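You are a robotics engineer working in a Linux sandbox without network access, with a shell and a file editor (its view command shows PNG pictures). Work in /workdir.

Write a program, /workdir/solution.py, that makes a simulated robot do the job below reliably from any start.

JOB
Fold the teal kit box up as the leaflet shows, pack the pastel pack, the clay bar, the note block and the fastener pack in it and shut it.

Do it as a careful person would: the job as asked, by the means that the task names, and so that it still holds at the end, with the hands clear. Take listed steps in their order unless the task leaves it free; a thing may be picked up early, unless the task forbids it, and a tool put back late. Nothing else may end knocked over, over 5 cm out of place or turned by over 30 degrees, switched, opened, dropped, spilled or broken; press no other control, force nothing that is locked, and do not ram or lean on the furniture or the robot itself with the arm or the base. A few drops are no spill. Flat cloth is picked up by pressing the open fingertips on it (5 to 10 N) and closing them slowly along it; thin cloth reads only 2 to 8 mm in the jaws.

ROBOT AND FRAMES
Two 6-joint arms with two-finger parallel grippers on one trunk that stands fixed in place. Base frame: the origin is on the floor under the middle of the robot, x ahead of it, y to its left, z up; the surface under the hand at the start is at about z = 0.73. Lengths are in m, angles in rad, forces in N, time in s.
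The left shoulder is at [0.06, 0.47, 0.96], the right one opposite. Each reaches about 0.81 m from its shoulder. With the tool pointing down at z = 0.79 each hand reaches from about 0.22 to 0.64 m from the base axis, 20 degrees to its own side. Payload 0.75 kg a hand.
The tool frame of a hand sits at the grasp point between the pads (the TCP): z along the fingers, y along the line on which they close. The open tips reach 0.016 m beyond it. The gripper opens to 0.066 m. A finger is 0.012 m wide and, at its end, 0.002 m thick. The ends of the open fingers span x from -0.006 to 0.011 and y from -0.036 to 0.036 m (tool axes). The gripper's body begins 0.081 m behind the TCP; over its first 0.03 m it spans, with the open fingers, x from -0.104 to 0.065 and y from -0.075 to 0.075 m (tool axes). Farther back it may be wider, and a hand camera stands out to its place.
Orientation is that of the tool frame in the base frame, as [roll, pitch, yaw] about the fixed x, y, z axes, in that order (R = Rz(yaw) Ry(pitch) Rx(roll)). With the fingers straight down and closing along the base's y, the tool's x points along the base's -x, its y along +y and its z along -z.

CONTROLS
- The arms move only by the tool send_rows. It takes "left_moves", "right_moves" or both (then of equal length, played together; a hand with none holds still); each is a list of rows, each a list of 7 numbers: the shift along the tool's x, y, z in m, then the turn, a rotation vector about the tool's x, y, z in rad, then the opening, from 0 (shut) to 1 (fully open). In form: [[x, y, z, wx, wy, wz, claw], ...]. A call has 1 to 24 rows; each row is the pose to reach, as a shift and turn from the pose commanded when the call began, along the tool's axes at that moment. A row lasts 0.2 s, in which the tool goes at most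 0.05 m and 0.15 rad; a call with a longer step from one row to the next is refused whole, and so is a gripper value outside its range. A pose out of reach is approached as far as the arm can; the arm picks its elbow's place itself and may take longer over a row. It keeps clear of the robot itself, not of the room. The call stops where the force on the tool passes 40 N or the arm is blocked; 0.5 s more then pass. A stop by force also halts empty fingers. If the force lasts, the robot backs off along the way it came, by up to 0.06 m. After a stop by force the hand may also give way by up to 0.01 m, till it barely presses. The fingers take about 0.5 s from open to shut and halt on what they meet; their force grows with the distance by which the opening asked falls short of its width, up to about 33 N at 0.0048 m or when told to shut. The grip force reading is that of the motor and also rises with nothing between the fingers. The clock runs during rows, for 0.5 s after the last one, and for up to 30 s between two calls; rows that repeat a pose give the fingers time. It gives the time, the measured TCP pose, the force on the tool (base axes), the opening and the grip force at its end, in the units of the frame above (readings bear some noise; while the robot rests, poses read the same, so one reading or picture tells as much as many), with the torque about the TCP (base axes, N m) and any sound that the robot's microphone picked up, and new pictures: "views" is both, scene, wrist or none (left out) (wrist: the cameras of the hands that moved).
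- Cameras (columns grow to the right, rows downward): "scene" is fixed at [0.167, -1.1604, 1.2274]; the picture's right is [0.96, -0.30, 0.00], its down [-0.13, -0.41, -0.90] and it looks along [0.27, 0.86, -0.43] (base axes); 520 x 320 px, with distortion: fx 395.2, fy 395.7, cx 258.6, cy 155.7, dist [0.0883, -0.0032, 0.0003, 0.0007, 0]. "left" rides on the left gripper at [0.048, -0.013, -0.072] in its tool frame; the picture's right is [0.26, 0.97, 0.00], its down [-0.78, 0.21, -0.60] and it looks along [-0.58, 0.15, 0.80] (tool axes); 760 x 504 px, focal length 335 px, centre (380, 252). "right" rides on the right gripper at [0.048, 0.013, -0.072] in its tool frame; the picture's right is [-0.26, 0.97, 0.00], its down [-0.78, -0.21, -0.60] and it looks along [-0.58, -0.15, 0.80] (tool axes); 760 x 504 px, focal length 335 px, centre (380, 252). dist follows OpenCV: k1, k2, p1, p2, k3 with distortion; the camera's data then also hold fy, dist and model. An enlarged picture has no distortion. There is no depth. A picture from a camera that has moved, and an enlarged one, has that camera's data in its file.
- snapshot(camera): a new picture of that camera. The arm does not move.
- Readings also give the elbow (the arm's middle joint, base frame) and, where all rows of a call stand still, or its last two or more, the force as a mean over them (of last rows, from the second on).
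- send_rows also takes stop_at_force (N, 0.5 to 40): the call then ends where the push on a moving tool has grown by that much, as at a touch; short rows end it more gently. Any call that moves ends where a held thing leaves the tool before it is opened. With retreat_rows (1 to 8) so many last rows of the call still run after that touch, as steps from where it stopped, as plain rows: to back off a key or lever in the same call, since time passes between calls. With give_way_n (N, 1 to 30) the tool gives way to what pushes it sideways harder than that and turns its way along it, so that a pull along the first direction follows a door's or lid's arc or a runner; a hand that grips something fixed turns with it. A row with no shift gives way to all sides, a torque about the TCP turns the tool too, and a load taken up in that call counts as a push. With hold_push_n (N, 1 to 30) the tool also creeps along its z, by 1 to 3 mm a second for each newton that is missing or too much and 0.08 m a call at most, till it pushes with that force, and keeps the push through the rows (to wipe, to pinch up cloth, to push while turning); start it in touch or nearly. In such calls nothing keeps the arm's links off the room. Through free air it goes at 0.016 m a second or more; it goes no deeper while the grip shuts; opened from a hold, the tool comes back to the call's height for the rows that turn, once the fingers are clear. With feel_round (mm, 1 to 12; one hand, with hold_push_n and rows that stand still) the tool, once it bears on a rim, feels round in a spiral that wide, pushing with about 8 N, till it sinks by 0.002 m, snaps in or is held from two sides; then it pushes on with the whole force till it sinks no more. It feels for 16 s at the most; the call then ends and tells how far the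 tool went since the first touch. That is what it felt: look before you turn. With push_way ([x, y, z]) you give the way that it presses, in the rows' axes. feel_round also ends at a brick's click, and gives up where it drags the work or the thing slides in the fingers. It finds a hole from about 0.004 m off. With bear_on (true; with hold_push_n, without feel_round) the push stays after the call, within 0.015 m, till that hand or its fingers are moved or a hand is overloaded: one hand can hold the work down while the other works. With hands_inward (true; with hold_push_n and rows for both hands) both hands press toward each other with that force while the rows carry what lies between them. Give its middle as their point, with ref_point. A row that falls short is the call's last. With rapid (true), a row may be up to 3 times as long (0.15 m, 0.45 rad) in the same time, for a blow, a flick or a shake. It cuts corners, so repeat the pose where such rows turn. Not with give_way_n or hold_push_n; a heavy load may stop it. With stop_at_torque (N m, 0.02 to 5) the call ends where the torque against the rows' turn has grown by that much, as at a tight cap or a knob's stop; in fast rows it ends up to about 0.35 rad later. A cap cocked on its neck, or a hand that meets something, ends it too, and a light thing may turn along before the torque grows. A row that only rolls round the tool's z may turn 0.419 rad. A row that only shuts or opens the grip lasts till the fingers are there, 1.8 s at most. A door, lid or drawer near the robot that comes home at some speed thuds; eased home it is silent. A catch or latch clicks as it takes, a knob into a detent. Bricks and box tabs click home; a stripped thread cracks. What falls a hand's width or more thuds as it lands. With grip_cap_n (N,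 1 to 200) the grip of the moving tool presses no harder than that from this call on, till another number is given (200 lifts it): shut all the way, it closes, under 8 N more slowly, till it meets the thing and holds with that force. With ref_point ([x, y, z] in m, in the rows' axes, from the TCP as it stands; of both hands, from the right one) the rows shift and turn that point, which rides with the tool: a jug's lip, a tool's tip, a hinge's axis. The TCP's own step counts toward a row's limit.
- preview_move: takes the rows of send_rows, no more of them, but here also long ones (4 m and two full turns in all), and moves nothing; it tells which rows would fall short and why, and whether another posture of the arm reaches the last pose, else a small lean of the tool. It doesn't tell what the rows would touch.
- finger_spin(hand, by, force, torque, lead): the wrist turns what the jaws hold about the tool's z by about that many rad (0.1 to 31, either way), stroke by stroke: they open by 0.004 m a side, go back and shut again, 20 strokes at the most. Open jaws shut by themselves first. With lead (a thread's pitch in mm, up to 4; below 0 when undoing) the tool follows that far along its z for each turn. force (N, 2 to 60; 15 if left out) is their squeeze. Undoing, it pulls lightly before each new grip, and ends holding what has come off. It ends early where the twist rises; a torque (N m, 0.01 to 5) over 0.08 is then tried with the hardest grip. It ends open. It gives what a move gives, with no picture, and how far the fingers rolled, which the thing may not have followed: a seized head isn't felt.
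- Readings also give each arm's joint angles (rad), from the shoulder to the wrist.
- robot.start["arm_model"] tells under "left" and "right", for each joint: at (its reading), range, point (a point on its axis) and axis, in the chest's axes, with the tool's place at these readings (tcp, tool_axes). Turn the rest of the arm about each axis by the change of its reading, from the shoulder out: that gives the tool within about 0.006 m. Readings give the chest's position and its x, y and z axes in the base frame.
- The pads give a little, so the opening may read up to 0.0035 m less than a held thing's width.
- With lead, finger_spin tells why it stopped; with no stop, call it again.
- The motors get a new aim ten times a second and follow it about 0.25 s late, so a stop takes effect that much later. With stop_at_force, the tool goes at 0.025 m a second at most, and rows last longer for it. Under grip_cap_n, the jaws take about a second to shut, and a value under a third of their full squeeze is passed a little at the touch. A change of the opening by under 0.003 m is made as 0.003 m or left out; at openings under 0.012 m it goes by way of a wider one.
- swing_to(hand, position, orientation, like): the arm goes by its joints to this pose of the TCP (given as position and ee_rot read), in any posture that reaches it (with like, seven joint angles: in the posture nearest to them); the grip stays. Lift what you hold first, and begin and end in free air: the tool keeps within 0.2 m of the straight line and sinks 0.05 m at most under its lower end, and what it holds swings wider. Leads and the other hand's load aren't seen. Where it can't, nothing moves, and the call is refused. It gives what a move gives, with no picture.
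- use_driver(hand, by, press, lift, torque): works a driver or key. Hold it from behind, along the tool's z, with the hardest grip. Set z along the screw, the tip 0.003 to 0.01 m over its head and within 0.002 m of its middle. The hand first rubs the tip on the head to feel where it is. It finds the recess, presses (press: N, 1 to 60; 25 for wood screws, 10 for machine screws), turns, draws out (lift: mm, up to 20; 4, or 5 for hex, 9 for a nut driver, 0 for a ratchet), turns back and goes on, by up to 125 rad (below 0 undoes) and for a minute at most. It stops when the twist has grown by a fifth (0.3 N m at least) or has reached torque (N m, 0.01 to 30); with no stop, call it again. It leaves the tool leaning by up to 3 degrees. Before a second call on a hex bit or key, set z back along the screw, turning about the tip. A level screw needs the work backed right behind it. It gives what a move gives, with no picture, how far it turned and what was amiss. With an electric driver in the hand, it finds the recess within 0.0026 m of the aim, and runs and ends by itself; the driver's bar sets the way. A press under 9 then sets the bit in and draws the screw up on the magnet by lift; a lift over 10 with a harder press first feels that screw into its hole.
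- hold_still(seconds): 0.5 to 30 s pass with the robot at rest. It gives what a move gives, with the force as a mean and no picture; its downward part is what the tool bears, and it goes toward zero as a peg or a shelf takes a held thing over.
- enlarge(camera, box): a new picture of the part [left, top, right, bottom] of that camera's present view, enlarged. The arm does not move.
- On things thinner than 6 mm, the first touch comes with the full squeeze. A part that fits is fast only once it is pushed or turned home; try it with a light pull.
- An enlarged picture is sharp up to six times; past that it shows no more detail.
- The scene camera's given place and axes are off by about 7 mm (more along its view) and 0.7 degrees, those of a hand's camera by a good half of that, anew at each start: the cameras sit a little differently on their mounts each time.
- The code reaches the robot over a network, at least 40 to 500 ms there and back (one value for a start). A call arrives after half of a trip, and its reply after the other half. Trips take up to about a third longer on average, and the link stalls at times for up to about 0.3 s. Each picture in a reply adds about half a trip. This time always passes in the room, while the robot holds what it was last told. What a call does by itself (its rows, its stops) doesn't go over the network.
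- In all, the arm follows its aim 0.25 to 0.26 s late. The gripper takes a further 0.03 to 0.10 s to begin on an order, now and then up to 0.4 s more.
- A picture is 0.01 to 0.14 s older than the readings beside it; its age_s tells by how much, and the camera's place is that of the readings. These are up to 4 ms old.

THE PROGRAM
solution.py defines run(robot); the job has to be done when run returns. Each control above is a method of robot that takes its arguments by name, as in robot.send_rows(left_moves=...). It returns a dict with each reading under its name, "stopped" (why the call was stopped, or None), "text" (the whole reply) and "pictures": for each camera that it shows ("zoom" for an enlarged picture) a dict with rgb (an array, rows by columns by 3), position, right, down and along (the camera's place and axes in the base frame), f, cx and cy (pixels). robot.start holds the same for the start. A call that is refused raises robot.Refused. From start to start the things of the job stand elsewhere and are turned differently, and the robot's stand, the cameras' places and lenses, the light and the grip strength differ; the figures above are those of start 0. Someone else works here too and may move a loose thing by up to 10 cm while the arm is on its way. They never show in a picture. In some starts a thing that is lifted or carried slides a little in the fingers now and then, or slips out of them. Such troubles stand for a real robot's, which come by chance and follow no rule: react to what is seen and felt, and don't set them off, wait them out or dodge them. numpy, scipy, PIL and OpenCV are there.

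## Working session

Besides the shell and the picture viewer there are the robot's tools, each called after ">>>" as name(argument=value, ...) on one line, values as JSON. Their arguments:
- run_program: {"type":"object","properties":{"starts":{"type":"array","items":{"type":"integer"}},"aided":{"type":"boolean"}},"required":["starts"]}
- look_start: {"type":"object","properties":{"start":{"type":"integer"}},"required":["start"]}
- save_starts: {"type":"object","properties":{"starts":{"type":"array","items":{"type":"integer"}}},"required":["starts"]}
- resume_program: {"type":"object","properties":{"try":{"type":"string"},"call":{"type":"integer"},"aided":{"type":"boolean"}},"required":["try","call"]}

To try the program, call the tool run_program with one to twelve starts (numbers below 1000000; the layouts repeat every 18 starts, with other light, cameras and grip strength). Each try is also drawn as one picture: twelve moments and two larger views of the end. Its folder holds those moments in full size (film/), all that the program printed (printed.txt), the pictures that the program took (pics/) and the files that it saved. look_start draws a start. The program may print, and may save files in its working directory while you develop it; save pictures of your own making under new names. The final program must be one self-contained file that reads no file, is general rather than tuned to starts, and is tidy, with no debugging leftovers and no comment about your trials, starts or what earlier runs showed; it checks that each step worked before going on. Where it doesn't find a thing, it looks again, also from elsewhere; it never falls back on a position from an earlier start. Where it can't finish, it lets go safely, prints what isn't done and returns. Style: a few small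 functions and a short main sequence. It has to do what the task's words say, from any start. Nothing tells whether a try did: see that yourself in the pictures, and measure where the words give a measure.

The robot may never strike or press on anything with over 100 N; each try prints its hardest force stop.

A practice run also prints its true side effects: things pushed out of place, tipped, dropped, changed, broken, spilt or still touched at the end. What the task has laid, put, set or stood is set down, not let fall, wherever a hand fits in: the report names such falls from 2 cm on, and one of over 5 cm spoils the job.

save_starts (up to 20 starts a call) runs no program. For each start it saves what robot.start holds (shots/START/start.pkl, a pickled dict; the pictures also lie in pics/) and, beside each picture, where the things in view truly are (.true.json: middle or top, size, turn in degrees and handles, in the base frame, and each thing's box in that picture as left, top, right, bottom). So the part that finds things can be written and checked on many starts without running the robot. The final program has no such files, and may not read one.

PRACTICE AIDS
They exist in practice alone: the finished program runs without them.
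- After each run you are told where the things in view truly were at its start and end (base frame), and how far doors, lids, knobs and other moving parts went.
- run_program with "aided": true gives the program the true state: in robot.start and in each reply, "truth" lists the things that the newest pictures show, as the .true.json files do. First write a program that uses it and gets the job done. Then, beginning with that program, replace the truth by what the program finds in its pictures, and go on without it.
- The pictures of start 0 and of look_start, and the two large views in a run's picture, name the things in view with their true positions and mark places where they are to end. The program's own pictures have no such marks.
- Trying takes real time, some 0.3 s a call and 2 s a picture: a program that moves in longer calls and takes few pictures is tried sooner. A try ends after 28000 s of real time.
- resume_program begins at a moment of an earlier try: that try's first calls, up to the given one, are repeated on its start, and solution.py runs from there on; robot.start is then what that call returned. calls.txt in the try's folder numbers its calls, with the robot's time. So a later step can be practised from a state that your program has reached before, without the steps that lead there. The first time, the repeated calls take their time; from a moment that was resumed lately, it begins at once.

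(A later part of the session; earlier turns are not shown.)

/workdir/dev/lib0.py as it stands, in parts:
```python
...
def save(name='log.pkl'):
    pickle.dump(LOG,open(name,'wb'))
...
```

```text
start 120: the program ran to its end; ended at 1745 s after 942 calls; force stops 0; side effects: none; picture: runs/082_start120/film.png
truly, at the start (base frame, m): teal kit box middle [0.322, -0.169, 0.731], turned -90.0 degrees; pastel pack middle [0.442, 0.137, 0.747], turned -101.0 degrees; teal kit box inside top [0.323, -0.169, 0.733], turned -90.0 degrees; clay bar middle [0.354, 0.154, 0.748], turned -101.0 degrees; note block middle [0.423, 0.036, 0.747], turned -101.0 degrees; fastener pack middle [0.334, 0.053, 0.748], turned -101.0 degrees; school goods board middle [0.39, 0.101, 0.734], turned -101.0 degrees; teal kit box left side middle [0.322, -0.066, 0.731], turned to 0.0 degrees (shut 90.0, open 0.0); teal kit box left back ear middle [0.409, -0.066, 0.731], turned to 0.0 degrees (shut 90.0, open 0.0); teal kit box left front ear middle [0.231, -0.066, 0.731], turned to -0.0 degrees (shut 90.0, open 0.0); teal kit box back wall middle [0.41, -0.169, 0.731], turned to -0.0 degrees (shut 90.0, open 0.0); teal kit box front wall middle [0.233, -0.169, 0.731], turned to -0.0 degrees (shut 90.0, open 0.0); teal kit box wall top middle [0.208, -0.169, 0.731], turned to -0.0 degrees (shut 90.0, open 0.0); teal kit box right side middle [0.321, -0.272, 0.731], turned to 0.0 degrees (shut 90.0, open 0.0); teal kit box lid middle [0.493, -0.169, 0.731], turned to -0.0 degrees (shut 90.0, open 0.0); teal kit box left lid wing middle [0.496, -0.076, 0.731], turned to 0.0 degrees (shut 90.0, open 0.0)
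truly, at the end (base frame, m): teal kit box middle [0.325, -0.1, 0.731], turned -88.0 degrees; pastel pack middle [0.355, -0.071, 0.741], turned -88.0 degrees; teal kit box inside top [0.326, -0.1, 0.733], turned -88.0 degrees; clay bar middle [0.302, -0.07, 0.742], turned -89.0 degrees; note block middle [0.352, -0.146, 0.741], turned -89.0 degrees; fastener pack middle [0.307, -0.143, 0.742], turned -89.0 degrees; teal kit box right side middle [0.327, -0.181, 0.753], turned to 91.1 degrees (shut 90.0, open 0.0); teal kit box right lid wing middle [0.332, -0.176, 0.757], turned to 91.5 degrees (shut 90.0, open 0.0); school goods board middle [0.39, 0.102, 0.734], turned -101.0 degrees; kit box leaflet middle [0.542, -0.528, 0.863], turned -77.0 degrees; teal kit box right back ear middle [0.39, -0.155, 0.752], turned to 89.4 degrees (shut 90.0, open 0.0); teal kit box wall top middle [0.261, -0.102, 0.775], turned to 90.6 degrees (shut 90.0, open 0.0); teal kit box lid middle [0.332, -0.1, 0.773], turned to 94.5 degrees (shut 90.0, open 0.0); teal kit box lid flap middle [0.27, -0.101, 0.754], turned to 85.1 degrees (shut 90.0, open 0.0); teal kit box inner wall middle [0.265, -0.101, 0.753], turned to 88.5 degrees (shut 90.0, open 0.0); teal kit box front wall middle [0.258, -0.102, 0.753], turned to 89.3 degrees (shut 90.0, open 0.0)
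truly, parts that move: teal kit box left side turns from 90 (shut) to 0 (open) degrees: 0 at the start, 0 to 147.1 on the way, 89.5 at the end; teal kit box left back ear turns from 90 (shut) to 0 (open) degrees: 0 at the start, -29.2 to 157.4 on the way, 89.3 at the end; teal kit box left front ear turns from 90 (shut) to 0 (open) degrees: -0 at the start, -29.3 to 148.9 on the way, 89.5 at the end; teal kit box back wall turns from 90 (shut) to 0 (open) degrees: -0 at the start, -2.1 to 90.6 on the way, 87.2 at the end; teal kit box front wall turns from 90 (shut) to 0 (open) degrees: -0 at the start, -0.1 to 90.7 on the way, 89.3 at the end; teal kit box wall top turns from 90 (shut) to 0 (open) degrees: -0 at the start, -0 to 93.8 on the way, 90.6 at the end; teal kit box right side turns from 90 (shut) to 0 (open) degrees: 0 at the start, 0 to 153.3 on the way, 91.1 at the end; teal kit box lid turns from 90 (shut) to 0 (open) degrees: -0 at the start, -0.3 to 94.5 on the way, 94.5 at the end

start 122: the program ran to its end; ended at 1597 s after 917 calls; force stops 0; side effects: none; picture: runs/082_start122/film.png
truly, at the start (base frame, m): teal kit box middle [0.368, -0.143, 0.731], turned -101.0 degrees; pastel pack middle [0.42, 0.154, 0.747], turned -93.0 degrees; teal kit box inside top [0.369, -0.144, 0.733], turned -101.0 degrees; clay bar middle [0.33, 0.158, 0.748], turned -93.0 degrees; note block middle [0.415, 0.051, 0.747], turned -93.0 degrees; fastener pack middle [0.325, 0.055, 0.748], turned -93.0 degrees; school goods board middle [0.373, 0.111, 0.734], turned -93.0 degrees; teal kit box right side middle [0.348, -0.245, 0.731], turned to 0.0 degrees (shut 90.0, open 0.0); teal kit box back wall middle [0.454, -0.16,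 0.731], turned to -0.0 degrees (shut 90.0, open 0.0); teal kit box right back ear middle [0.434, -0.261, 0.731], turned to 0.0 degrees (shut 90.0, open 0.0); teal kit box front wall middle [0.281, -0.126, 0.731], turned to -0.0 degrees (shut 90.0, open 0.0); teal kit box right front ear middle [0.259, -0.227, 0.731], turned to -0.0 degrees (shut 90.0, open 0.0); teal kit box left front ear middle [0.298, -0.025, 0.731], turned to -0.0 degrees (shut 90.0, open 0.0); teal kit box wall top middle [0.256, -0.122, 0.731], turned to -0.0 degrees (shut 90.0, open 0.0); teal kit box left side middle [0.387, -0.042, 0.731], turned to 0.0 degrees (shut 90.0, open 0.0); teal kit box inner wall middle [0.232, -0.117, 0.731], turned to 0.0 degrees (shut 90.0, open 0.0)
truly, at the end (base frame, m): teal kit box middle [0.325, -0.109, 0.731], turned -92.0 degrees; pastel pack middle [0.357, -0.085, 0.741], turned -93.0 degrees; teal kit box inside top [0.327, -0.109, 0.733], turned -92.0 degrees; clay bar middle [0.303, -0.074, 0.742], turned -93.0 degrees; note block middle [0.351, -0.155, 0.741], turned -92.0 degrees; fastener pack middle [0.302, -0.15, 0.742], turned -93.0 degrees; teal kit box right lid wing middle [0.327, -0.186, 0.757], turned to 91.3 degrees (shut 90.0, open 0.0); teal kit box right side middle [0.322, -0.19, 0.753], turned to 90.4 degrees (shut 90.0, open 0.0); school goods board middle [0.373, 0.111, 0.734], turned -93.0 degrees; teal kit box right back ear middle [0.386, -0.168, 0.753], turned to 89.4 degrees (shut 90.0, open 0.0); teal kit box wall top middle [0.261, -0.107, 0.775], turned to 87.7 degrees (shut 90.0, open 0.0); teal kit box lid middle [0.332, -0.109, 0.773], turned to 94.0 degrees (shut 90.0, open 0.0); teal kit box lid flap middle [0.27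, -0.107, 0.755], turned to 85.5 degrees (shut 90.0, open 0.0); teal kit box inner wall middle [0.265, -0.107, 0.754], turned to 91.3 degrees (shut 90.0, open 0.0); teal kit box front wall middle [0.258, -0.106, 0.753], turned to 89.3 degrees (shut 90.0, open 0.0); teal kit box back wall middle [0.392, -0.112, 0.753], turned to 87.1 degrees (shut 90.0, open 0.0)
truly, parts that move: teal kit box right side turns from 90 (shut) to 0 (open) degrees: 0 at the start, 0 to 146.7 on the way, 90.4 at the end; teal kit box back wall turns from 90 (shut) to 0 (open) degrees: -0 at the start, -1.5 to 90.6 on the way, 87.1 at the end; teal kit box right back ear turns from 90 (shut) to 0 (open) degrees: 0 at the start, -28.4 to 149.6 on the way, 89.4 at the end; teal kit box front wall turns from 90 (shut) to 0 (open) degrees: -0 at the start, -0.1 to 90.6 on the way, 89.3 at the end; teal kit box right front ear turns from 90 (shut) to 0 (open) degrees: -0 at the start, -28.4 to 148.5 on the way, 89.5 at the end; teal kit box left front ear turns from 90 (shut) to 0 (open) degrees: -0 at the start, -23.4 to 148.6 on the way, 89.5 at the end; teal kit box wall top turns from 90 (shut) to 0 (open) degrees: -0 at the start, -0 to 89.8 on the way, 87.7 at the end; teal kit box left side turns from 90 (shut) to 0 (open) degrees: 0 at the start, 0 to 144.3 on the way, 89.4 at the end

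start 124: the program ran to its end; ended at 1884 s after 957 calls; force stops 0; side effects: none; picture: runs/082_start124/film.png
truly, at the start (base frame, m): teal kit box middle [0.337, -0.158, 0.731], turned -87.0 degrees; pastel pack middle [0.433, 0.143, 0.747], turned -88.0 degrees; teal kit box inside top [0.338, -0.158, 0.733], turned -87.0 degrees; clay bar middle [0.343, 0.14, 0.748], turned -88.0 degrees; note block middle [0.436, 0.04, 0.747], turned -88.0 degrees; fastener pack middle [0.347, 0.037, 0.748], turned -88.0 degrees; school goods board middle [0.389, 0.096, 0.734], turned -88.0 degrees; teal kit box front wall middle [0.249, -0.163, 0.731], turned to -0.0 degrees (shut 90.0, open 0.0); teal kit box left side middle [0.331, -0.055, 0.731], turned to 0.0 degrees (shut 90.0, open 0.0); teal kit box wall top middle [0.224, -0.164, 0.731], turned to -0.0 degrees (shut 90.0, open 0.0); teal kit box back wall middle [0.425, -0.153, 0.731], turned to -0.0 degrees (shut 90.0, open 0.0); teal kit box left front ear middle [0.241, -0.06, 0.731], turned to -0.0 degrees (shut 90.0, open 0.0); teal kit box right side middle [0.343, -0.261, 0.731], turned to 0.0 degrees (shut 90.0, open 0.0); teal kit box inner wall middle [0.199, -0.165, 0.731], turned to -0.0 degrees (shut 90.0, open 0.0); teal kit box left back ear middle [0.418, -0.05, 0.731], turned to 0.0 degrees (shut 90.0, open 0.0); teal kit box right front ear middle [0.252, -0.266, 0.731], turned to -0.0 degrees (shut 90.0, open 0.0)
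truly, at the end (base frame, m): teal kit box middle [0.315, -0.104, 0.731], turned -92.0 degrees; pastel pack middle [0.347, -0.08, 0.741], turned -92.0 degrees; teal kit box inside top [0.316, -0.104, 0.733], turned -92.0 degrees; clay bar middle [0.295, -0.072, 0.742], turned -91.0 degrees; note block middle [0.345, -0.149, 0.741], turned -92.0 degrees; fastener pack middle [0.293, -0.144, 0.742], turned -92.0 degrees; teal kit box right side middle [0.312, -0.185, 0.753], turned to 91.5 degrees (shut 90.0, open 0.0); teal kit box right lid wing middle [0.316, -0.18, 0.756], turned to 92.1 degrees (shut 90.0, open 0.0); teal kit box right back ear middle [0.376, -0.163, 0.752], turned to 89.4 degrees (shut 90.0, open 0.0); school goods board middle [0.389, 0.096, 0.734], turned -88.0 degrees; teal kit box lid middle [0.321, -0.104, 0.772], turned to 94.5 degrees (shut 90.0, open 0.0); teal kit box wall top middle [0.251, -0.101, 0.775], turned to 89.1 degrees (shut 90.0, open 0.0); teal kit box lid flap middle [0.259, -0.102, 0.753], turned to 85.2 degrees (shut 90.0, open 0.0); teal kit box inner wall middle [0.255, -0.102, 0.753], turned to 90.0 degrees (shut 90.0, open 0.0); teal kit box front wall middle [0.248, -0.101, 0.753], turned to 89.3 degrees (shut 90.0, open 0.0); teal kit box back wall middle [0.382, -0.107, 0.753], turned to 87.6 degrees (shut 90.0, open 0.0)
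truly, parts that move: teal kit box front wall turns from 90 (shut) to 0 (open) degrees: -0 at the start, -0.1 to 90.7 on the way, 89.3 at the end; teal kit box left side turns from 90 (shut) to 0 (open) degrees: 0 at the start, 0 to 147.1 on the way, 89.6 at the end; teal kit box wall top turns from 90 (shut) to 0 (open) degrees: -0 at the start, -0 to 93.5 on the way, 89.1 at the end; teal kit box back wall turns from 90 (shut) to 0 (open) degrees: -0 at the start, -2.2 to 90.6 on the way, 87.6 at the end; teal kit box left front ear turns from 90 (shut) to 0 (open) degrees: -0 at the start, -30 to 148.9 on the way, 89.5 at the end; teal kit box right side turns from 90 (shut) to 0 (open) degrees: 0 at the start, 0 to 151.6 on the way, 91.5 at the end; teal kit box inner wall turns from 90 (shut) to 0 (open) degrees: -0 at the start, -0 to 109.9 on the way, 90 at the end; teal kit box left back ear turns from 90 (shut) to 0 (open) degrees: 0 at the start, -29.9 to 159.5 on the way, 92.3 at the end

start 2000: the program ran to its end; ended at 1755 s after 972 calls; force stops 0; side effects: none; picture: runs/082_start2000/film.png
truly, at the start (base frame, m): teal kit box middle [0.412, -0.139, 0.731], turned -105.0 degrees; pastel pack middle [0.473, 0.178, 0.747], turned -97.0 degrees; teal kit box inside top [0.414, -0.139, 0.733], turned -105.0 degrees; clay bar middle [0.384, 0.188, 0.748], turned -97.0 degrees; note block middle [0.461, 0.075, 0.747], turned -97.0 degrees; fastener pack middle [0.371, 0.086, 0.748], turned -97.0 degrees; school goods board middle [0.423, 0.138, 0.734], turned -97.0 degrees; teal kit box inner wall middle [0.279, -0.103, 0.731], turned to 0.0 degrees (shut 90.0, open 0.0); teal kit box wall top middle [0.303, -0.109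, 0.731], turned to -0.0 degrees (shut 90.0, open 0.0); teal kit box front wall middle [0.327, -0.116, 0.731], turned to -0.0 degrees (shut 90.0, open 0.0); teal kit box left front ear middle [0.351, -0.016, 0.731], turned to -0.0 degrees (shut 90.0, open 0.0); teal kit box right front ear middle [0.298, -0.215, 0.731], turned to -0.0 degrees (shut 90.0, open 0.0); teal kit box left side middle [0.438, -0.039, 0.731], turned to 0.0 degrees (shut 90.0, open 0.0); teal kit box right side middle [0.385, -0.238, 0.731], turned to 0.0 degrees (shut 90.0, open 0.0); teal kit box back wall middle [0.497, -0.161, 0.731], turned to -0.0 degrees (shut 90.0, open 0.0); teal kit box left back ear middle [0.523, -0.062, 0.731], turned to 0.0 degrees (shut 90.0, open 0.0)
truly, at the end (base frame, m): teal kit box middle [0.319, -0.109, 0.731], turned -93.0 degrees; pastel pack middle [0.35, -0.082, 0.741], turned -93.0 degrees; teal kit box inside top [0.321, -0.109, 0.733], turned -93.0 degrees; clay bar middle [0.299, -0.077, 0.742], turned -94.0 degrees; note block middle [0.344, -0.154, 0.741], turned -93.0 degrees; fastener pack middle [0.296, -0.149, 0.742], turned -92.0 degrees; teal kit box right lid wing middle [0.32, -0.185, 0.757], turned to 92.7 degrees (shut 90.0, open 0.0); teal kit box right side middle [0.315, -0.19, 0.753], turned to 91.5 degrees (shut 90.0, open 0.0); school goods board middle [0.423, 0.138, 0.734], turned -97.0 degrees; teal kit box right back ear middle [0.379, -0.169, 0.752], turned to 89.4 degrees (shut 90.0, open 0.0); teal kit box lid middle [0.326, -0.109, 0.773], turned to 93.7 degrees (shut 90.0, open 0.0); teal kit box wall top middle [0.256, -0.105, 0.775], turned to 84.5 degrees (shut 90.0, open 0.0); teal kit box lid flap middle [0.264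, -0.106, 0.755], turned to 85.8 degrees (shut 90.0, open 0.0); teal kit box inner wall middle [0.26, -0.105, 0.754], turned to 94.5 degrees (shut 90.0, open 0.0); teal kit box front wall middle [0.253, -0.105, 0.753], turned to 89.3 degrees (shut 90.0, open 0.0); teal kit box back wall middle [0.387, -0.113, 0.753], turned to 87.2 degrees (shut 90.0, open 0.0)
truly, parts that move: teal kit box inner wall turns from 90 (shut) to 0 (open) degrees: 0 at the start, 0 to 116.3 on the way, 94.5 at the end; teal kit box wall top turns from 90 (shut) to 0 (open) degrees: -0 at the start, -0 to 87.6 on the way, 84.5 at the end; teal kit box front wall turns from 90 (shut) to 0 (open) degrees: -0 at the start, -0.1 to 90.7 on the way, 89.3 at the end; teal kit box left front ear turns from 90 (shut) to 0 (open) degrees: -0 at the start, -37.7 to 149 on the way, 89.5 at the end; teal kit box right front ear turns from 90 (shut) to 0 (open) degrees: -0 at the start, -41.2 to 147.9 on the way, 89.6 at the end; teal kit box left side turns from 90 (shut) to 0 (open) degrees: 0 at the start, 0 to 148.7 on the way, 89.8 at the end; teal kit box right side turns from 90 (shut) to 0 (open) degrees: 0 at the start, 0 to 149.6 on the way, 91.5 at the end; teal kit box back wall turns from 90 (shut) to 0 (open) degrees: -0 at the start, -2.2 to 90.6 on the way, 87.2 at the end

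start 2003: the program ran to its end; ended at 1866 s after 920 calls; force stops 0; side effects: none; picture: runs/082_start2003/film.png
truly, at the start (base frame, m): teal kit box middle [0.37, -0.206, 0.731], turned -65.0 degrees; pastel pack middle [0.467, 0.152, 0.747], turned -90.0 degrees; teal kit box inside top [0.372, -0.205, 0.733], turned -65.0 degrees; clay bar middle [0.377, 0.152, 0.748], turned -90.0 degrees; note block middle [0.468, 0.049, 0.747], turned -90.0 degrees; fastener pack middle [0.378, 0.049, 0.748], turned -90.0 degrees; teal kit box back wall middle [0.45, -0.168, 0.731], turned to -0.0 degrees (shut 90.0, open 0.0); teal kit box left side middle [0.326, -0.113, 0.731], turned to 0.0 degrees (shut 90.0, open 0.0); teal kit box left back ear middle [0.406, -0.076, 0.731], turned to 0.0 degrees (shut 90.0, open 0.0); teal kit box front wall middle [0.29, -0.244, 0.731], turned to -0.0 degrees (shut 90.0, open 0.0); teal kit box right side middle [0.414, -0.299, 0.731], turned to 0.0 degrees (shut 90.0, open 0.0); teal kit box left front ear middle [0.245, -0.152, 0.731], turned to -0.0 degrees (shut 90.0, open 0.0); teal kit box lid middle [0.525, -0.133, 0.731], turned to -0.0 degrees (shut 90.0, open 0.0); teal kit box wall top middle [0.268, -0.254, 0.731], turned to -0.0 degrees (shut 90.0, open 0.0); teal kit box right back ear middle [0.493, -0.262, 0.731], turned to 0.0 degrees (shut 90.0, open 0.0); teal kit box left lid wing middle [0.488, -0.048, 0.731], turned to 0.0 degrees (shut 90.0, open 0.0)
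truly, at the end (base frame, m): teal kit box middle [0.326, -0.106, 0.731], turned -92.0 degrees; pastel pack middle [0.357, -0.078, 0.741], turned -92.0 degrees; teal kit box inside top [0.328, -0.106, 0.733], turned -92.0 degrees; clay bar middle [0.304, -0.074, 0.742], turned -92.0 degrees; note block middle [0.353, -0.149, 0.741], turned -91.0 degrees; fastener pack middle [0.304, -0.15, 0.742], turned -92.0 degrees; teal kit box right lid wing middle [0.328, -0.182, 0.757], turned to 92.2 degrees (shut 90.0, open 0.0); teal kit box right side middle [0.323, -0.187, 0.753], turned to 91.4 degrees (shut 90.0, open 0.0); school goods board middle [0.423, 0.11, 0.734], turned -89.0 degrees; teal kit box right back ear middle [0.387, -0.165, 0.752], turned to 89.4 degrees (shut 90.0, open 0.0); teal kit box lid middle [0.333, -0.106, 0.773], turned to 94.5 degrees (shut 90.0, open 0.0); teal kit box wall top middle [0.263, -0.103, 0.775], turned to 88.0 degrees (shut 90.0, open 0.0); teal kit box lid flap middle [0.271, -0.103, 0.754], turned to 85.1 degrees (shut 90.0, open 0.0); teal kit box inner wall middle [0.266, -0.103, 0.754], turned to 91.1 degrees (shut 90.0, open 0.0); teal kit box front wall middle [0.259, -0.103, 0.753], turned to 89.3 degrees (shut 90.0, open 0.0); teal kit box back wall middle [0.394, -0.109, 0.753], turned to 87.2 degrees (shut 90.0, open 0.0)
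truly, parts that move: teal kit box back wall turns from 90 (shut) to 0 (open) degrees: -0 at the start, -4.1 to 90.6 on the way, 87.2 at the end; teal kit box left side turns from 90 (shut) to 0 (open) degrees: 0 at the start, 0 to 154.6 on the way, 90.1 at the end; teal kit box left back ear turns from 90 (shut) to 0 (open) degrees: 0 at the start, -59.2 to 152.6 on the way, 89.4 at the end; teal kit box front wall turns from 90 (shut) to 0 (open) degrees: -0 at the start, -0.1 to 90.6 on the way, 89.3 at the end; teal kit box right side turns from 90 (shut) to 0 (open) degrees: 0 at the start, 0 to 146.5 on the way, 91.4 at the end; teal kit box left front ear turns from 90 (shut) to 0 (open) degrees: -0 at the start, -59.2 to 148.8 on the way, 89.5 at the end; teal kit box lid turns from 90 (shut) to 0 (open) degrees: -0 at the start, -0.1 to 94.5 on the way, 94.5 at the end; teal kit box wall top turns from 90 (shut) to 0 (open) degrees: -0 at the start, -0 to 96.1 on the way, 88 at the end

start 2006: the program ran to its end; ended at 1635 s after 861 calls; force stops 0; side effects: none; picture: runs/082_start2006/film.png
truly, at the start (base frame, m): teal kit box middle [0.321, -0.14, 0.731], turned -86.0 degrees; pastel pack middle [0.421, 0.206, 0.747], turned -84.0 degrees; teal kit box inside top [0.323, -0.14, 0.733], turned -86.0 degrees; clay bar middle [0.332, 0.197, 0.748], turned -84.0 degrees; note block middle [0.432, 0.104, 0.747], turned -84.0 degrees; fastener pack middle [0.342, 0.094, 0.748], turned -84.0 degrees; teal kit box back wall middle [0.409, -0.134, 0.731], turned to -0.0 degrees (shut 90.0, open 0.0); teal kit box front wall middle [0.233, -0.147, 0.731], turned to -0.0 degrees (shut 90.0, open 0.0); teal kit box left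 side middle [0.313, -0.037, 0.731], turned to 0.0 degrees (shut 90.0, open 0.0); teal kit box right side middle [0.329, -0.243, 0.731], turned to 0.0 degrees (shut 90.0, open 0.0); teal kit box wall top middle [0.208, -0.149, 0.731], turned to -0.0 degrees (shut 90.0, open 0.0); teal kit box left back ear middle [0.401, -0.031, 0.731], turned to 0.0 degrees (shut 90.0, open 0.0); school goods board middle [0.381, 0.157, 0.734], turned -84.0 degrees; teal kit box left front ear middle [0.223, -0.044, 0.731], turned to -0.0 degrees (shut 90.0, open 0.0); teal kit box right back ear middle [0.416, -0.236, 0.731], turned to 0.0 degrees (shut 90.0, open 0.0); teal kit box inner wall middle [0.184, -0.15, 0.731], turned to -0.0 degrees (shut 90.0, open 0.0)
truly, at the end (base frame, m): teal kit box middle [0.325, -0.105, 0.731], turned -95.0 degrees; pastel pack middle [0.356, -0.079, 0.741], turned -93.0 degrees; teal kit box inside top [0.326, -0.105, 0.733], turned -95.0 degrees; clay bar middle [0.305, -0.074, 0.742], turned -94.0 degrees; note block middle [0.35, -0.153, 0.741], turned -95.0 degrees; fastener pack middle [0.301, -0.145, 0.742], turned -96.0 degrees; school goods board middle [0.381, 0.157, 0.734], turned -84.0 degrees; teal kit box right lid wing middle [0.323, -0.182, 0.757], turned to 91.9 degrees (shut 90.0, open 0.0); teal kit box right side middle [0.318, -0.186, 0.753], turned to 91.5 degrees (shut 90.0, open 0.0); kit box leaflet middle [0.526, -0.526, 0.863], turned -85.0 degrees; teal kit box right back ear middle [0.383, -0.167, 0.752], turned to 89.4 degrees (shut 90.0, open 0.0); teal kit box lid middle [0.332, -0.106, 0.773], turned to 94.0 degrees (shut 90.0, open 0.0); teal kit box wall top middle [0.261, -0.1, 0.775], turned to 89.3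 degrees (shut 90.0, open 0.0); teal kit box lid flap middle [0.27, -0.1, 0.755], turned to 85.5 degrees (shut 90.0, open 0.0); teal kit box inner wall middle [0.265, -0.1, 0.753], turned to 89.8 degrees (shut 90.0, open 0.0); teal kit box front wall middle [0.258, -0.099, 0.753], turned to 89.3 degrees (shut 90.0, open 0.0)
truly, parts that move: teal kit box back wall turns from 90 (shut) to 0 (open) degrees: -0 at the start, -1.5 to 90.6 on the way, 87.2 at the end; teal kit box front wall turns from 90 (shut) to 0 (open) degrees: -0 at the start, -0.1 to 90.7 on the way, 89.3 at the end; teal kit box left side turns from 90 (shut) to 0 (open) degrees: 0 at the start, 0 to 146.9 on the way, 90.4 at the end; teal kit box right side turns from 90 (shut) to 0 (open) degrees: 0 at the start, 0 to 151.5 on the way, 91.5 at the end; teal kit box wall top turns from 90 (shut) to 0 (open) degrees: -0 at the start, -0 to 98.1 on the way, 89.3 at the end; teal kit box left back ear turns from 90 (shut) to 0 (open) degrees: 0 at the start, -28.9 to 163 on the way, 89.7 at the end; teal kit box left front ear turns from 90 (shut) to 0 (open) degrees: -0 at the start, -28.9 to 149.2 on the way, 89.5 at the end; teal kit box right back ear turns from 90 (shut) to 0 (open) degrees: 0 at the start, -48.5 to 149.5 on the way, 89.4 at the end

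start 2009: the program ran to its end; ended at 1520 s after 880 calls; force stops 0; side effects: none; picture: runs/082_start2009/film.png
truly, at the start (base frame, m): teal kit box middle [0.328, -0.143, 0.731], turned -92.0 degrees; pastel pack middle [0.387, 0.188, 0.747], turned -91.0 degrees; teal kit box inside top [0.329, -0.143, 0.733], turned -92.0 degrees; clay bar middle [0.297, 0.189, 0.748], turned -91.0 degrees; note block middle [0.386, 0.085, 0.747], turned -91.0 degrees; fastener pack middle [0.296, 0.086, 0.748], turned -91.0 degrees; school goods board middle [0.341, 0.143, 0.734], turned -91.0 degrees; teal kit box left side middle [0.33, -0.04, 0.731], turned to 0.0 degrees (shut 90.0, open 0.0); teal kit box left front ear middle [0.24, -0.038, 0.731], turned to -0.0 degrees (shut 90.0, open 0.0); teal kit box front wall middle [0.239, -0.141, 0.731], turned to -0.0 degrees (shut 90.0, open 0.0); teal kit box wall top middle [0.215, -0.14, 0.731], turned to -0.0 degrees (shut 90.0, open 0.0); teal kit box inner wall middle [0.19, -0.139, 0.731], turned to 0.0 degrees (shut 90.0, open 0.0); teal kit box left back ear middle [0.418, -0.043, 0.731], turned to 0.0 degrees (shut 90.0, open 0.0); teal kit box back wall middle [0.416, -0.146, 0.731], turned to -0.0 degrees (shut 90.0, open 0.0); teal kit box right side middle [0.325, -0.246, 0.731], turned to 0.0 degrees (shut 90.0, open 0.0); teal kit box right front ear middle [0.235, -0.244, 0.731], turned to -0.0 degrees (shut 90.0, open 0.0)
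truly, at the end (base frame, m): teal kit box middle [0.333, -0.103, 0.731], turned -95.0 degrees; pastel pack middle [0.365, -0.081, 0.741], turned -95.0 degrees; teal kit box inside top [0.334, -0.103, 0.733], turned -95.0 degrees; clay bar middle [0.313, -0.069, 0.742], turned -95.0 degrees; note block middle [0.36, -0.154, 0.741], turned -95.0 degrees; fastener pack middle [0.308, -0.143, 0.742], turned -95.0 degrees; kit box leaflet middle [0.508, -0.503, 0.863], turned -90.0 degrees; school goods board middle [0.341, 0.143, 0.734], turned -91.0 degrees; teal kit box right side middle [0.326, -0.183, 0.753], turned to 91.6 degrees (shut 90.0, open 0.0); teal kit box right lid wing middle [0.331, -0.179, 0.756], turned to 91.7 degrees (shut 90.0, open 0.0); teal kit box right back ear middle [0.391, -0.164, 0.752], turned to 89.4 degrees (shut 90.0, open 0.0); teal kit box lid middle [0.34, -0.103, 0.772], turned to 95.2 degrees (shut 90.0, open 0.0); teal kit box wall top middle [0.269, -0.097, 0.774], turned to 91.2 degrees (shut 90.0, open 0.0); teal kit box inner wall middle [0.273, -0.097, 0.753], turned to 87.8 degrees (shut 90.0, open 0.0); teal kit box lid flap middle [0.278, -0.098, 0.752], turned to 84.3 degrees (shut 90.0, open 0.0); teal kit box front wall middle [0.266, -0.097, 0.753], turned to 89.3 degrees (shut 90.0, open 0.0)
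truly, parts that move: teal kit box left side turns from 90 (shut) to 0 (open) degrees: 0 at the start, 0 to 147.3 on the way, 89.8 at the end; teal kit box left front ear turns from 90 (shut) to 0 (open) degrees: -0 at the start, -31.2 to 148.9 on the way, 89.5 at the end; teal kit box front wall turns from 90 (shut) to 0 (open) degrees: -0 at the start, -0.1 to 90.7 on the way, 89.3 at the end; teal kit box wall top turns from 90 (shut) to 0 (open) degrees: -0 at the start, -0 to 98.5 on the way, 91.2 at the end; teal kit box inner wall turns from 90 (shut) to 0 (open) degrees: 0 at the start, 0 to 109.7 on the way, 87.8 at the end; teal kit box left back ear turns from 90 (shut) to 0 (open) degrees: 0 at the start, -31.1 to 158 on the way, 89.3 at the end; teal kit box back wall turns from 90 (shut) to 0 (open) degrees: -0 at the start, -2.7 to 90.6 on the way, 87.2 at the end; teal kit box right side turns from 90 (shut) to 0 (open) degrees: 0 at the start, 0 to 152.4 on the way, 91.6 at the end

start 2012: the program ran to its end; ended at 2028 s after 919 calls; force stops 0; side effects: none; picture: runs/082_start2012/film.png
truly, at the start (base frame, m): teal kit box middle [0.368, -0.143, 0.731], turned -101.0 degrees; pastel pack middle [0.42, 0.154, 0.747], turned -93.0 degrees; teal kit box inside top [0.369, -0.144, 0.733], turned -101.0 degrees; clay bar middle [0.33, 0.158, 0.748], turned -93.0 degrees; note block middle [0.415, 0.051, 0.747], turned -93.0 degrees; fastener pack middle [0.325, 0.055, 0.748], turned -93.0 degrees; school goods board middle [0.373, 0.111, 0.734], turned -93.0 degrees; teal kit box right side middle [0.348, -0.245, 0.731], turned to 0.0 degrees (shut 90.0, open 0.0); teal kit box back wall middle [0.454, -0.16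, 0.731], turned to -0.0 degrees (shut 90.0, open 0.0); teal kit box right back ear middle [0.434, -0.261, 0.731], turned to 0.0 degrees (shut 90.0, open 0.0); teal kit box front wall middle [0.281, -0.126, 0.731], turned to -0.0 degrees (shut 90.0, open 0.0); teal kit box right front ear middle [0.259, -0.227, 0.731], turned to -0.0 degrees (shut 90.0, open 0.0); teal kit box wall top middle [0.256, -0.122, 0.731], turned to -0.0 degrees (shut 90.0, open 0.0); teal kit box left front ear middle [0.298, -0.025, 0.731], turned to -0.0 degrees (shut 90.0, open 0.0); teal kit box inner wall middle [0.232, -0.117, 0.731], turned to 0.0 degrees (shut 90.0, open 0.0); teal kit box left side middle [0.387, -0.042, 0.731], turned to 0.0 degrees (shut 90.0, open 0.0)
truly, at the end (base frame, m): teal kit box middle [0.321, -0.107, 0.731], turned -91.0 degrees; pastel pack middle [0.352, -0.081, 0.741], turned -91.0 degrees; teal kit box inside top [0.323, -0.107, 0.733], turned -91.0 degrees; clay bar middle [0.3, -0.074, 0.742], turned -92.0 degrees; note block middle [0.349, -0.152, 0.741], turned -91.0 degrees; fastener pack middle [0.298, -0.149, 0.742], turned -91.0 degrees; teal kit box right side middle [0.32, -0.188, 0.753], turned to 91.5 degrees (shut 90.0, open 0.0); teal kit box right lid wing middle [0.325, -0.184, 0.756], turned to 91.8 degrees (shut 90.0, open 0.0); school goods board middle [0.373, 0.111, 0.734], turned -93.0 degrees; teal kit box right back ear middle [0.384, -0.165, 0.752], turned to 89.4 degrees (shut 90.0, open 0.0); teal kit box wall top middle [0.257, -0.106, 0.775], turned to 88.0 degrees (shut 90.0, open 0.0); teal kit box lid middle [0.328, -0.107, 0.772], turned to 94.8 degrees (shut 90.0, open 0.0); teal kit box inner wall middle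 [0.261, -0.106, 0.754], turned to 91.0 degrees (shut 90.0, open 0.0); teal kit box lid flap middle [0.266, -0.106, 0.753], turned to 84.7 degrees (shut 90.0, open 0.0); teal kit box front wall middle [0.254, -0.106, 0.753], turned to 89.3 degrees (shut 90.0, open 0.0); teal kit box back wall middle [0.389, -0.108, 0.753], turned to 87.2 degrees (shut 90.0, open 0.0)
truly, parts that move: teal kit box right side turns from 90 (shut) to 0 (open) degrees: 0 at the start, 0 to 151.8 on the way, 91.5 at the end; teal kit box back wall turns from 90 (shut) to 0 (open) degrees: -0 at the start, -1.9 to 90.6 on the way, 87.2 at the end; teal kit box right back ear turns from 90 (shut) to 0 (open) degrees: 0 at the start, -49.5 to 148.9 on the way, 89.4 at the end; teal kit box front wall turns from 90 (shut) to 0 (open) degrees: -0 at the start, -0.1 to 90.7 on the way, 89.3 at the end; teal kit box right front ear turns from 90 (shut) to 0 (open) degrees: -0 at the start, -49.5 to 149.1 on the way, 89.6 at the end; teal kit box wall top turns from 90 (shut) to 0 (open) degrees: -0 at the start, -0 to 94.4 on the way, 88 at the end; teal kit box left front ear turns from 90 (shut) to 0 (open) degrees: -0 at the start, -34.9 to 148.7 on the way, 89.5 at the end; teal kit box inner wall turns from 90 (shut) to 0 (open) degrees: 0 at the start, 0 to 112.2 on the way, 91 at the end

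start 2015: the program ran to its end; ended at 1858 s after 917 calls; force stops 0; side effects: none; picture: runs/082_start2015/film.png
truly, at the start (base frame, m): teal kit box middle [0.332, -0.077, 0.731], turned -102.0 degrees; pastel pack middle [0.405, 0.179, 0.747], turned -103.0 degrees; teal kit box inside top [0.334, -0.078, 0.733], turned -102.0 degrees; clay bar middle [0.318, 0.2, 0.748], turned -103.0 degrees; note block middle [0.381, 0.079, 0.747], turned -103.0 degrees; fastener pack middle [0.294, 0.1, 0.748], turned -103.0 degrees; teal kit box back wall middle [0.419, -0.096, 0.731], turned to -0.0 degrees (shut 90.0, open 0.0); teal kit box right side middle [0.31, -0.178, 0.731], turned to 0.0 degrees (shut 90.0, open 0.0); teal kit box front wall middle [0.246, -0.058, 0.731], turned to -0.0 degrees (shut 90.0, open 0.0); school goods board middle [0.351, 0.146, 0.734], turned -103.0 degrees; teal kit box right back ear middle [0.396, -0.196, 0.731], turned to 0.0 degrees (shut 90.0, open 0.0); teal kit box left side middle [0.354, 0.024, 0.731], turned to 0.0 degrees (shut 90.0, open 0.0); teal kit box right front ear middle [0.222, -0.159, 0.731], turned to -0.0 degrees (shut 90.0, open 0.0); teal kit box left back ear middle [0.44, 0.005, 0.731], turned to 0.0 degrees (shut 90.0, open 0.0); teal kit box left front ear middle [0.266, 0.043, 0.731], turned to -0.0 degrees (shut 90.0, open 0.0); teal kit box lid middle [0.5, -0.114, 0.731], turned to -0.0 degrees (shut 90.0, open 0.0)
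truly, at the end (base frame, m): teal kit box middle [0.328, -0.105, 0.731], turned -95.0 degrees; pastel pack middle [0.36, -0.08, 0.741], turned -95.0 degrees; teal kit box inside top [0.33, -0.105, 0.733], turned -95.0 degrees; clay bar middle [0.309, -0.071, 0.742], turned -94.0 degrees; note block middle [0.35, -0.149, 0.741], turned -95.0 degrees; fastener pack middle [0.301, -0.145, 0.742], turned -96.0 degrees; kit box leaflet middle [0.505, -0.491, 0.863], turned -82.0 degrees; school goods board middle [0.351, 0.146, 0.734], turned -103.0 degrees; teal kit box right lid wing middle [0.327, -0.181, 0.757], turned to 91.3 degrees (shut 90.0, open 0.0); teal kit box right side middle [0.322, -0.185, 0.753], turned to 91.0 degrees (shut 90.0, open 0.0); teal kit box right back ear middle [0.387, -0.166, 0.752], turned to 89.4 degrees (shut 90.0, open 0.0); teal kit box lid middle [0.335, -0.105, 0.773], turned to 94.0 degrees (shut 90.0, open 0.0); teal kit box wall top middle [0.265, -0.1, 0.774], turned to 91.7 degrees (shut 90.0, open 0.0); teal kit box lid flap middle [0.273, -0.1, 0.755], turned to 85.5 degrees (shut 90.0, open 0.0); teal kit box inner wall middle [0.268, -0.1, 0.753], turned to 87.3 degrees (shut 90.0, open 0.0); teal kit box front wall middle [0.261, -0.099, 0.753], turned to 89.3 degrees (shut 90.0, open 0.0)
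truly, parts that move: teal kit box back wall turns from 90 (shut) to 0 (open) degrees: -0 at the start, -1.3 to 90.6 on the way, 87.1 at the end; teal kit box right side turns from 90 (shut) to 0 (open) degrees: 0 at the start, -0.1 to 150 on the way, 91 at the end; teal kit box front wall turns from 90 (shut) to 0 (open) degrees: -0 at the start, -0.1 to 90.6 on the way, 89.3 at the end; teal kit box right back ear turns from 90 (shut) to 0 (open) degrees: 0 at the start, -42.7 to 149.4 on the way, 89.4 at the end; teal kit box left side turns from 90 (shut) to 0 (open) degrees: 0 at the start, 0 to 148.2 on the way, 89.7 at the end; teal kit box right front ear turns from 90 (shut) to 0 (open) degrees: -0 at the start, -42.8 to 148.8 on the way, 89.5 at the end; teal kit box left back ear turns from 90 (shut) to 0 (open) degrees: 0 at the start, -35.7 to 156.7 on the way, 89.4 at the end; teal kit box left front ear turns from 90 (shut) to 0 (open) degrees: -0 at the start, -35.8 to 148.6 on the way, 89.5 at the end
```

```bash
cd /workdir && ls runs/082_start114/film; cat runs/082_*/printed.txt | head; python3 - <<'E'
import glob, numpy as np
from PIL import Image, ImageDraw
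ims=[]
for d in sorted(glob.glob('runs/082_start*'), key=lambda s:int(s.split('start')[1])):
    im=Image.open(d+'/film.png').convert('RGB')
    print(d, im.size)
    fs=sorted(glob.glob(d+'/film/*'))
    im=Image.open(fs[-1]).convert('RGB')
    im=im.resize((480,int(480*im.size[1]/im.size[0])))
    ImageDraw.Draw(im).text((5,5),d[5:],fill=(255,0,0))
    ims.append(im)
w,h=ims[0].size
M=Image.new('RGB',(4*w,3*h))
for i,im in enumerate(ims): M.paste(im,((i%4)*w,(i//4)*h))
M.save('m082.png')
fs=[f for f in sorted(glob.glob('runs/081_start110/pics/*.png')) if 820<=int(f.split('/')[-1].split('_')[0])<=880]
print(fs)
ims=[]
for f in fs[:12]:
    im=Image.open(f).convert('RGB').resize((480,318)); ImageDraw.Draw(im).text((5,5),f.split('/')[-1],fill=(255,0,0)); ims.append(im)
M=Image.new('RGB',(4*480,3*318))
for i,im in enumerate(ims): M.paste(im,((i%4)*480,(i//4)*318))
M.save('m110.png')
E
```

```text
00_0s.png
01_97s.png
02_302s.png
03_455s.png
04_592s.png
05_833s.png
06_929s.png
07_1077s.png
08_1163s.png
09_1323s.png
10_1480s.png
11_1557s.png
runs/082_start114 (1280, 1000)
runs/082_start115 (1280, 1000)
runs/082_start116 (1280, 1000)
runs/082_start120 (1280, 1000)
runs/082_start122 (1280, 1000)
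runs/082_start124 (1280, 1000)
runs/082_start2000 (1280, 1000)
runs/082_start2003 (1280, 1000)
runs/082_start2006 (1280, 1000)
runs/082_start2009 (1280, 1000)
runs/082_start2012 (1280, 1000)
runs/082_start2015 (1280, 1000)
['runs/081_start110/pics/828_right.png', 'runs/081_start110/pics/831_right.png', 'runs/081_start110/pics/832_scene.png', 'runs/081_start110/pics/833_left.png', 'runs/081_start110/pics/841_scene.png', 'runs/081_start110/pics/864_right.png', 'runs/081_start110/pics/867_right.png', 'runs/081_start110/pics/868_scene.png', 'runs/081_start110/pics/869_left.png', 'runs/081_start110/pics/876_scene.png']
```

View /workdir/m082.png

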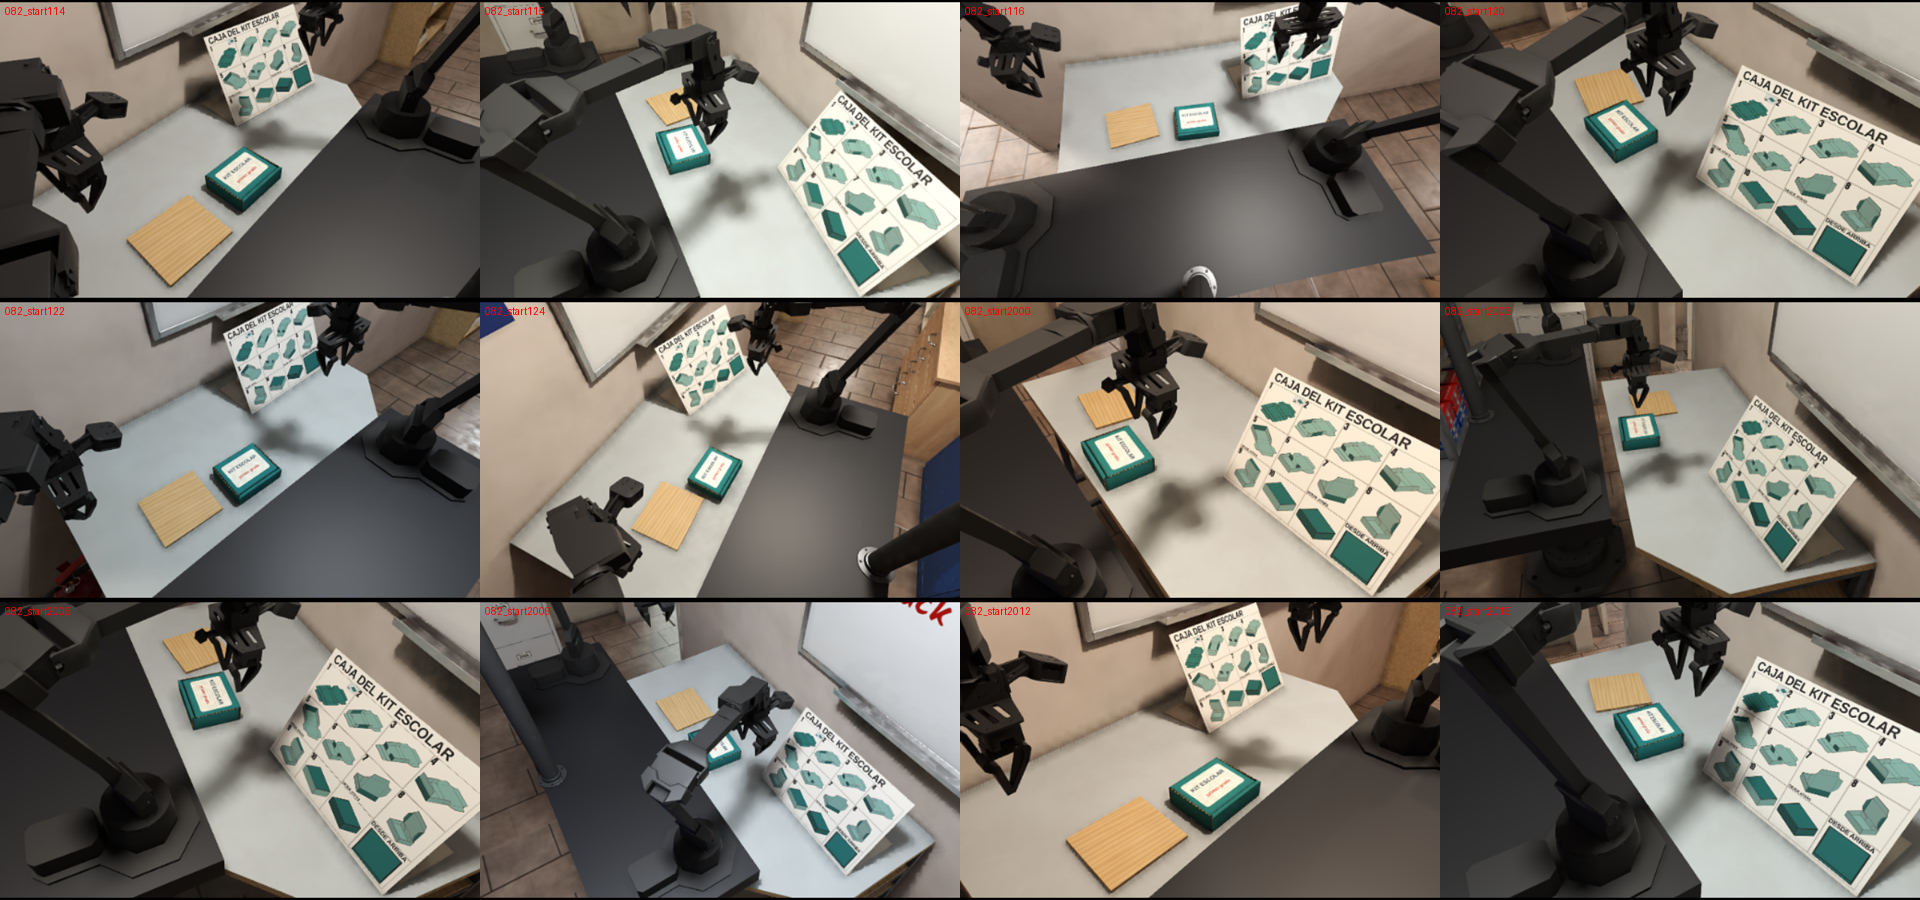

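View /workdir/m110.png

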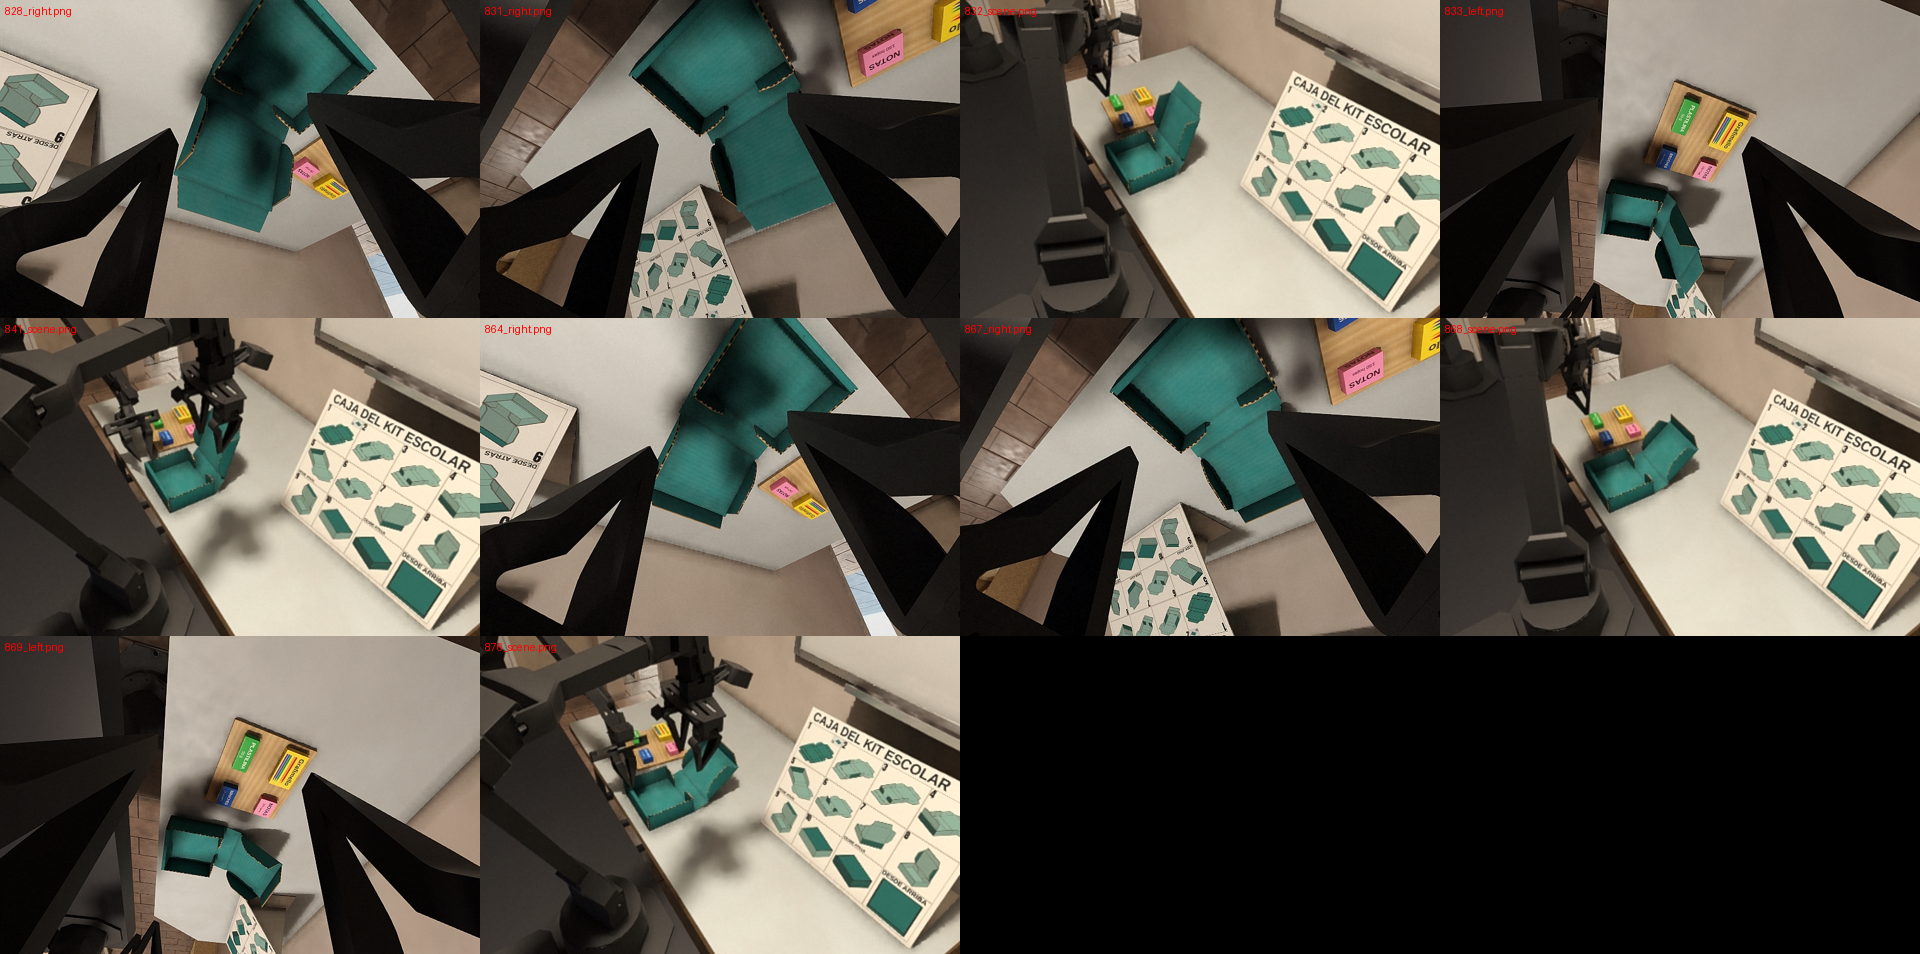

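```bash
cd /workdir && python3 - <<'E'
import glob, numpy as np
for d in sorted(glob.glob('runs/08[12]_start*'), key=lambda s:(s[5:8],int(s.split('start')[1]))):
    calls=[l.split() for l in open(d+'/calls.txt') if l.strip() and l.split()[0].isdigit()]
    names=[c[3] for c in calls]
    pics=[f for f in sorted(glob.glob(d+'/pics/*.png'), key=lambda f:int(f.split('/')[-1].split('_')[0])) if not f.split('/')[-1].startswith('000')]
    snaps=[i for i,n in enumerate(names) if n=='snapshot']
    pairs=[i for i in range(len(names)-1) if names[i]=='swing_to' and names[i+1]=='swing_to' and (i==0 or names[i-1]!='swing_to')]
    cam={i:p.split('_')[-1][:-4] for i,p in zip(snaps,pics)}
    odd=[]
    for i in pairs[1:]:
        nxt=[j for j in snaps if j>i][:3]
        end=nxt[0] if nxt else len(names)
        between=[k for k in pairs if i<k<end]
        if between or not nxt or cam.get(nxt[0])!='right' or end-i>8: odd.append((i+1,calls[i][1]))
    print(d[5:], len(snaps), len(pics), 'odd realignments:', odd)
E
```

```text
081_start108 184 184 odd realignments: []
081_start109 209 209 odd realignments: []
081_start110 200 200 odd realignments: [(835, '1633.8')]
081_start111 168 168 odd realignments: []
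081_start112 178 178 odd realignments: []
081_start113 180 180 odd realignments: []
081_start117 201 201 odd realignments: [(848, '1435.2')]
081_start118 174 174 odd realignments: []
081_start119 168 168 odd realignments: []
081_start121 179 179 odd realignments: []
081_start123 179 179 odd realignments: []
081_start125 178 178 odd realignments: []
082_start114 179 179 odd realignments: []
082_start115 173 173 odd realignments: []
082_start116 168 168 odd realignments: []
082_start120 179 179 odd realignments: []
082_start122 181 181 odd realignments: []
082_start124 184 184 odd realignments: []
082_start2000 190 190 odd realignments: [(737, '1358.9')]
082_start2003 180 180 odd realignments: []
082_start2006 168 168 odd realignments: []
082_start2009 168 168 odd realignments: []
082_start2012 181 181 odd realignments: []
082_start2015 178 178 odd realignments: []
```

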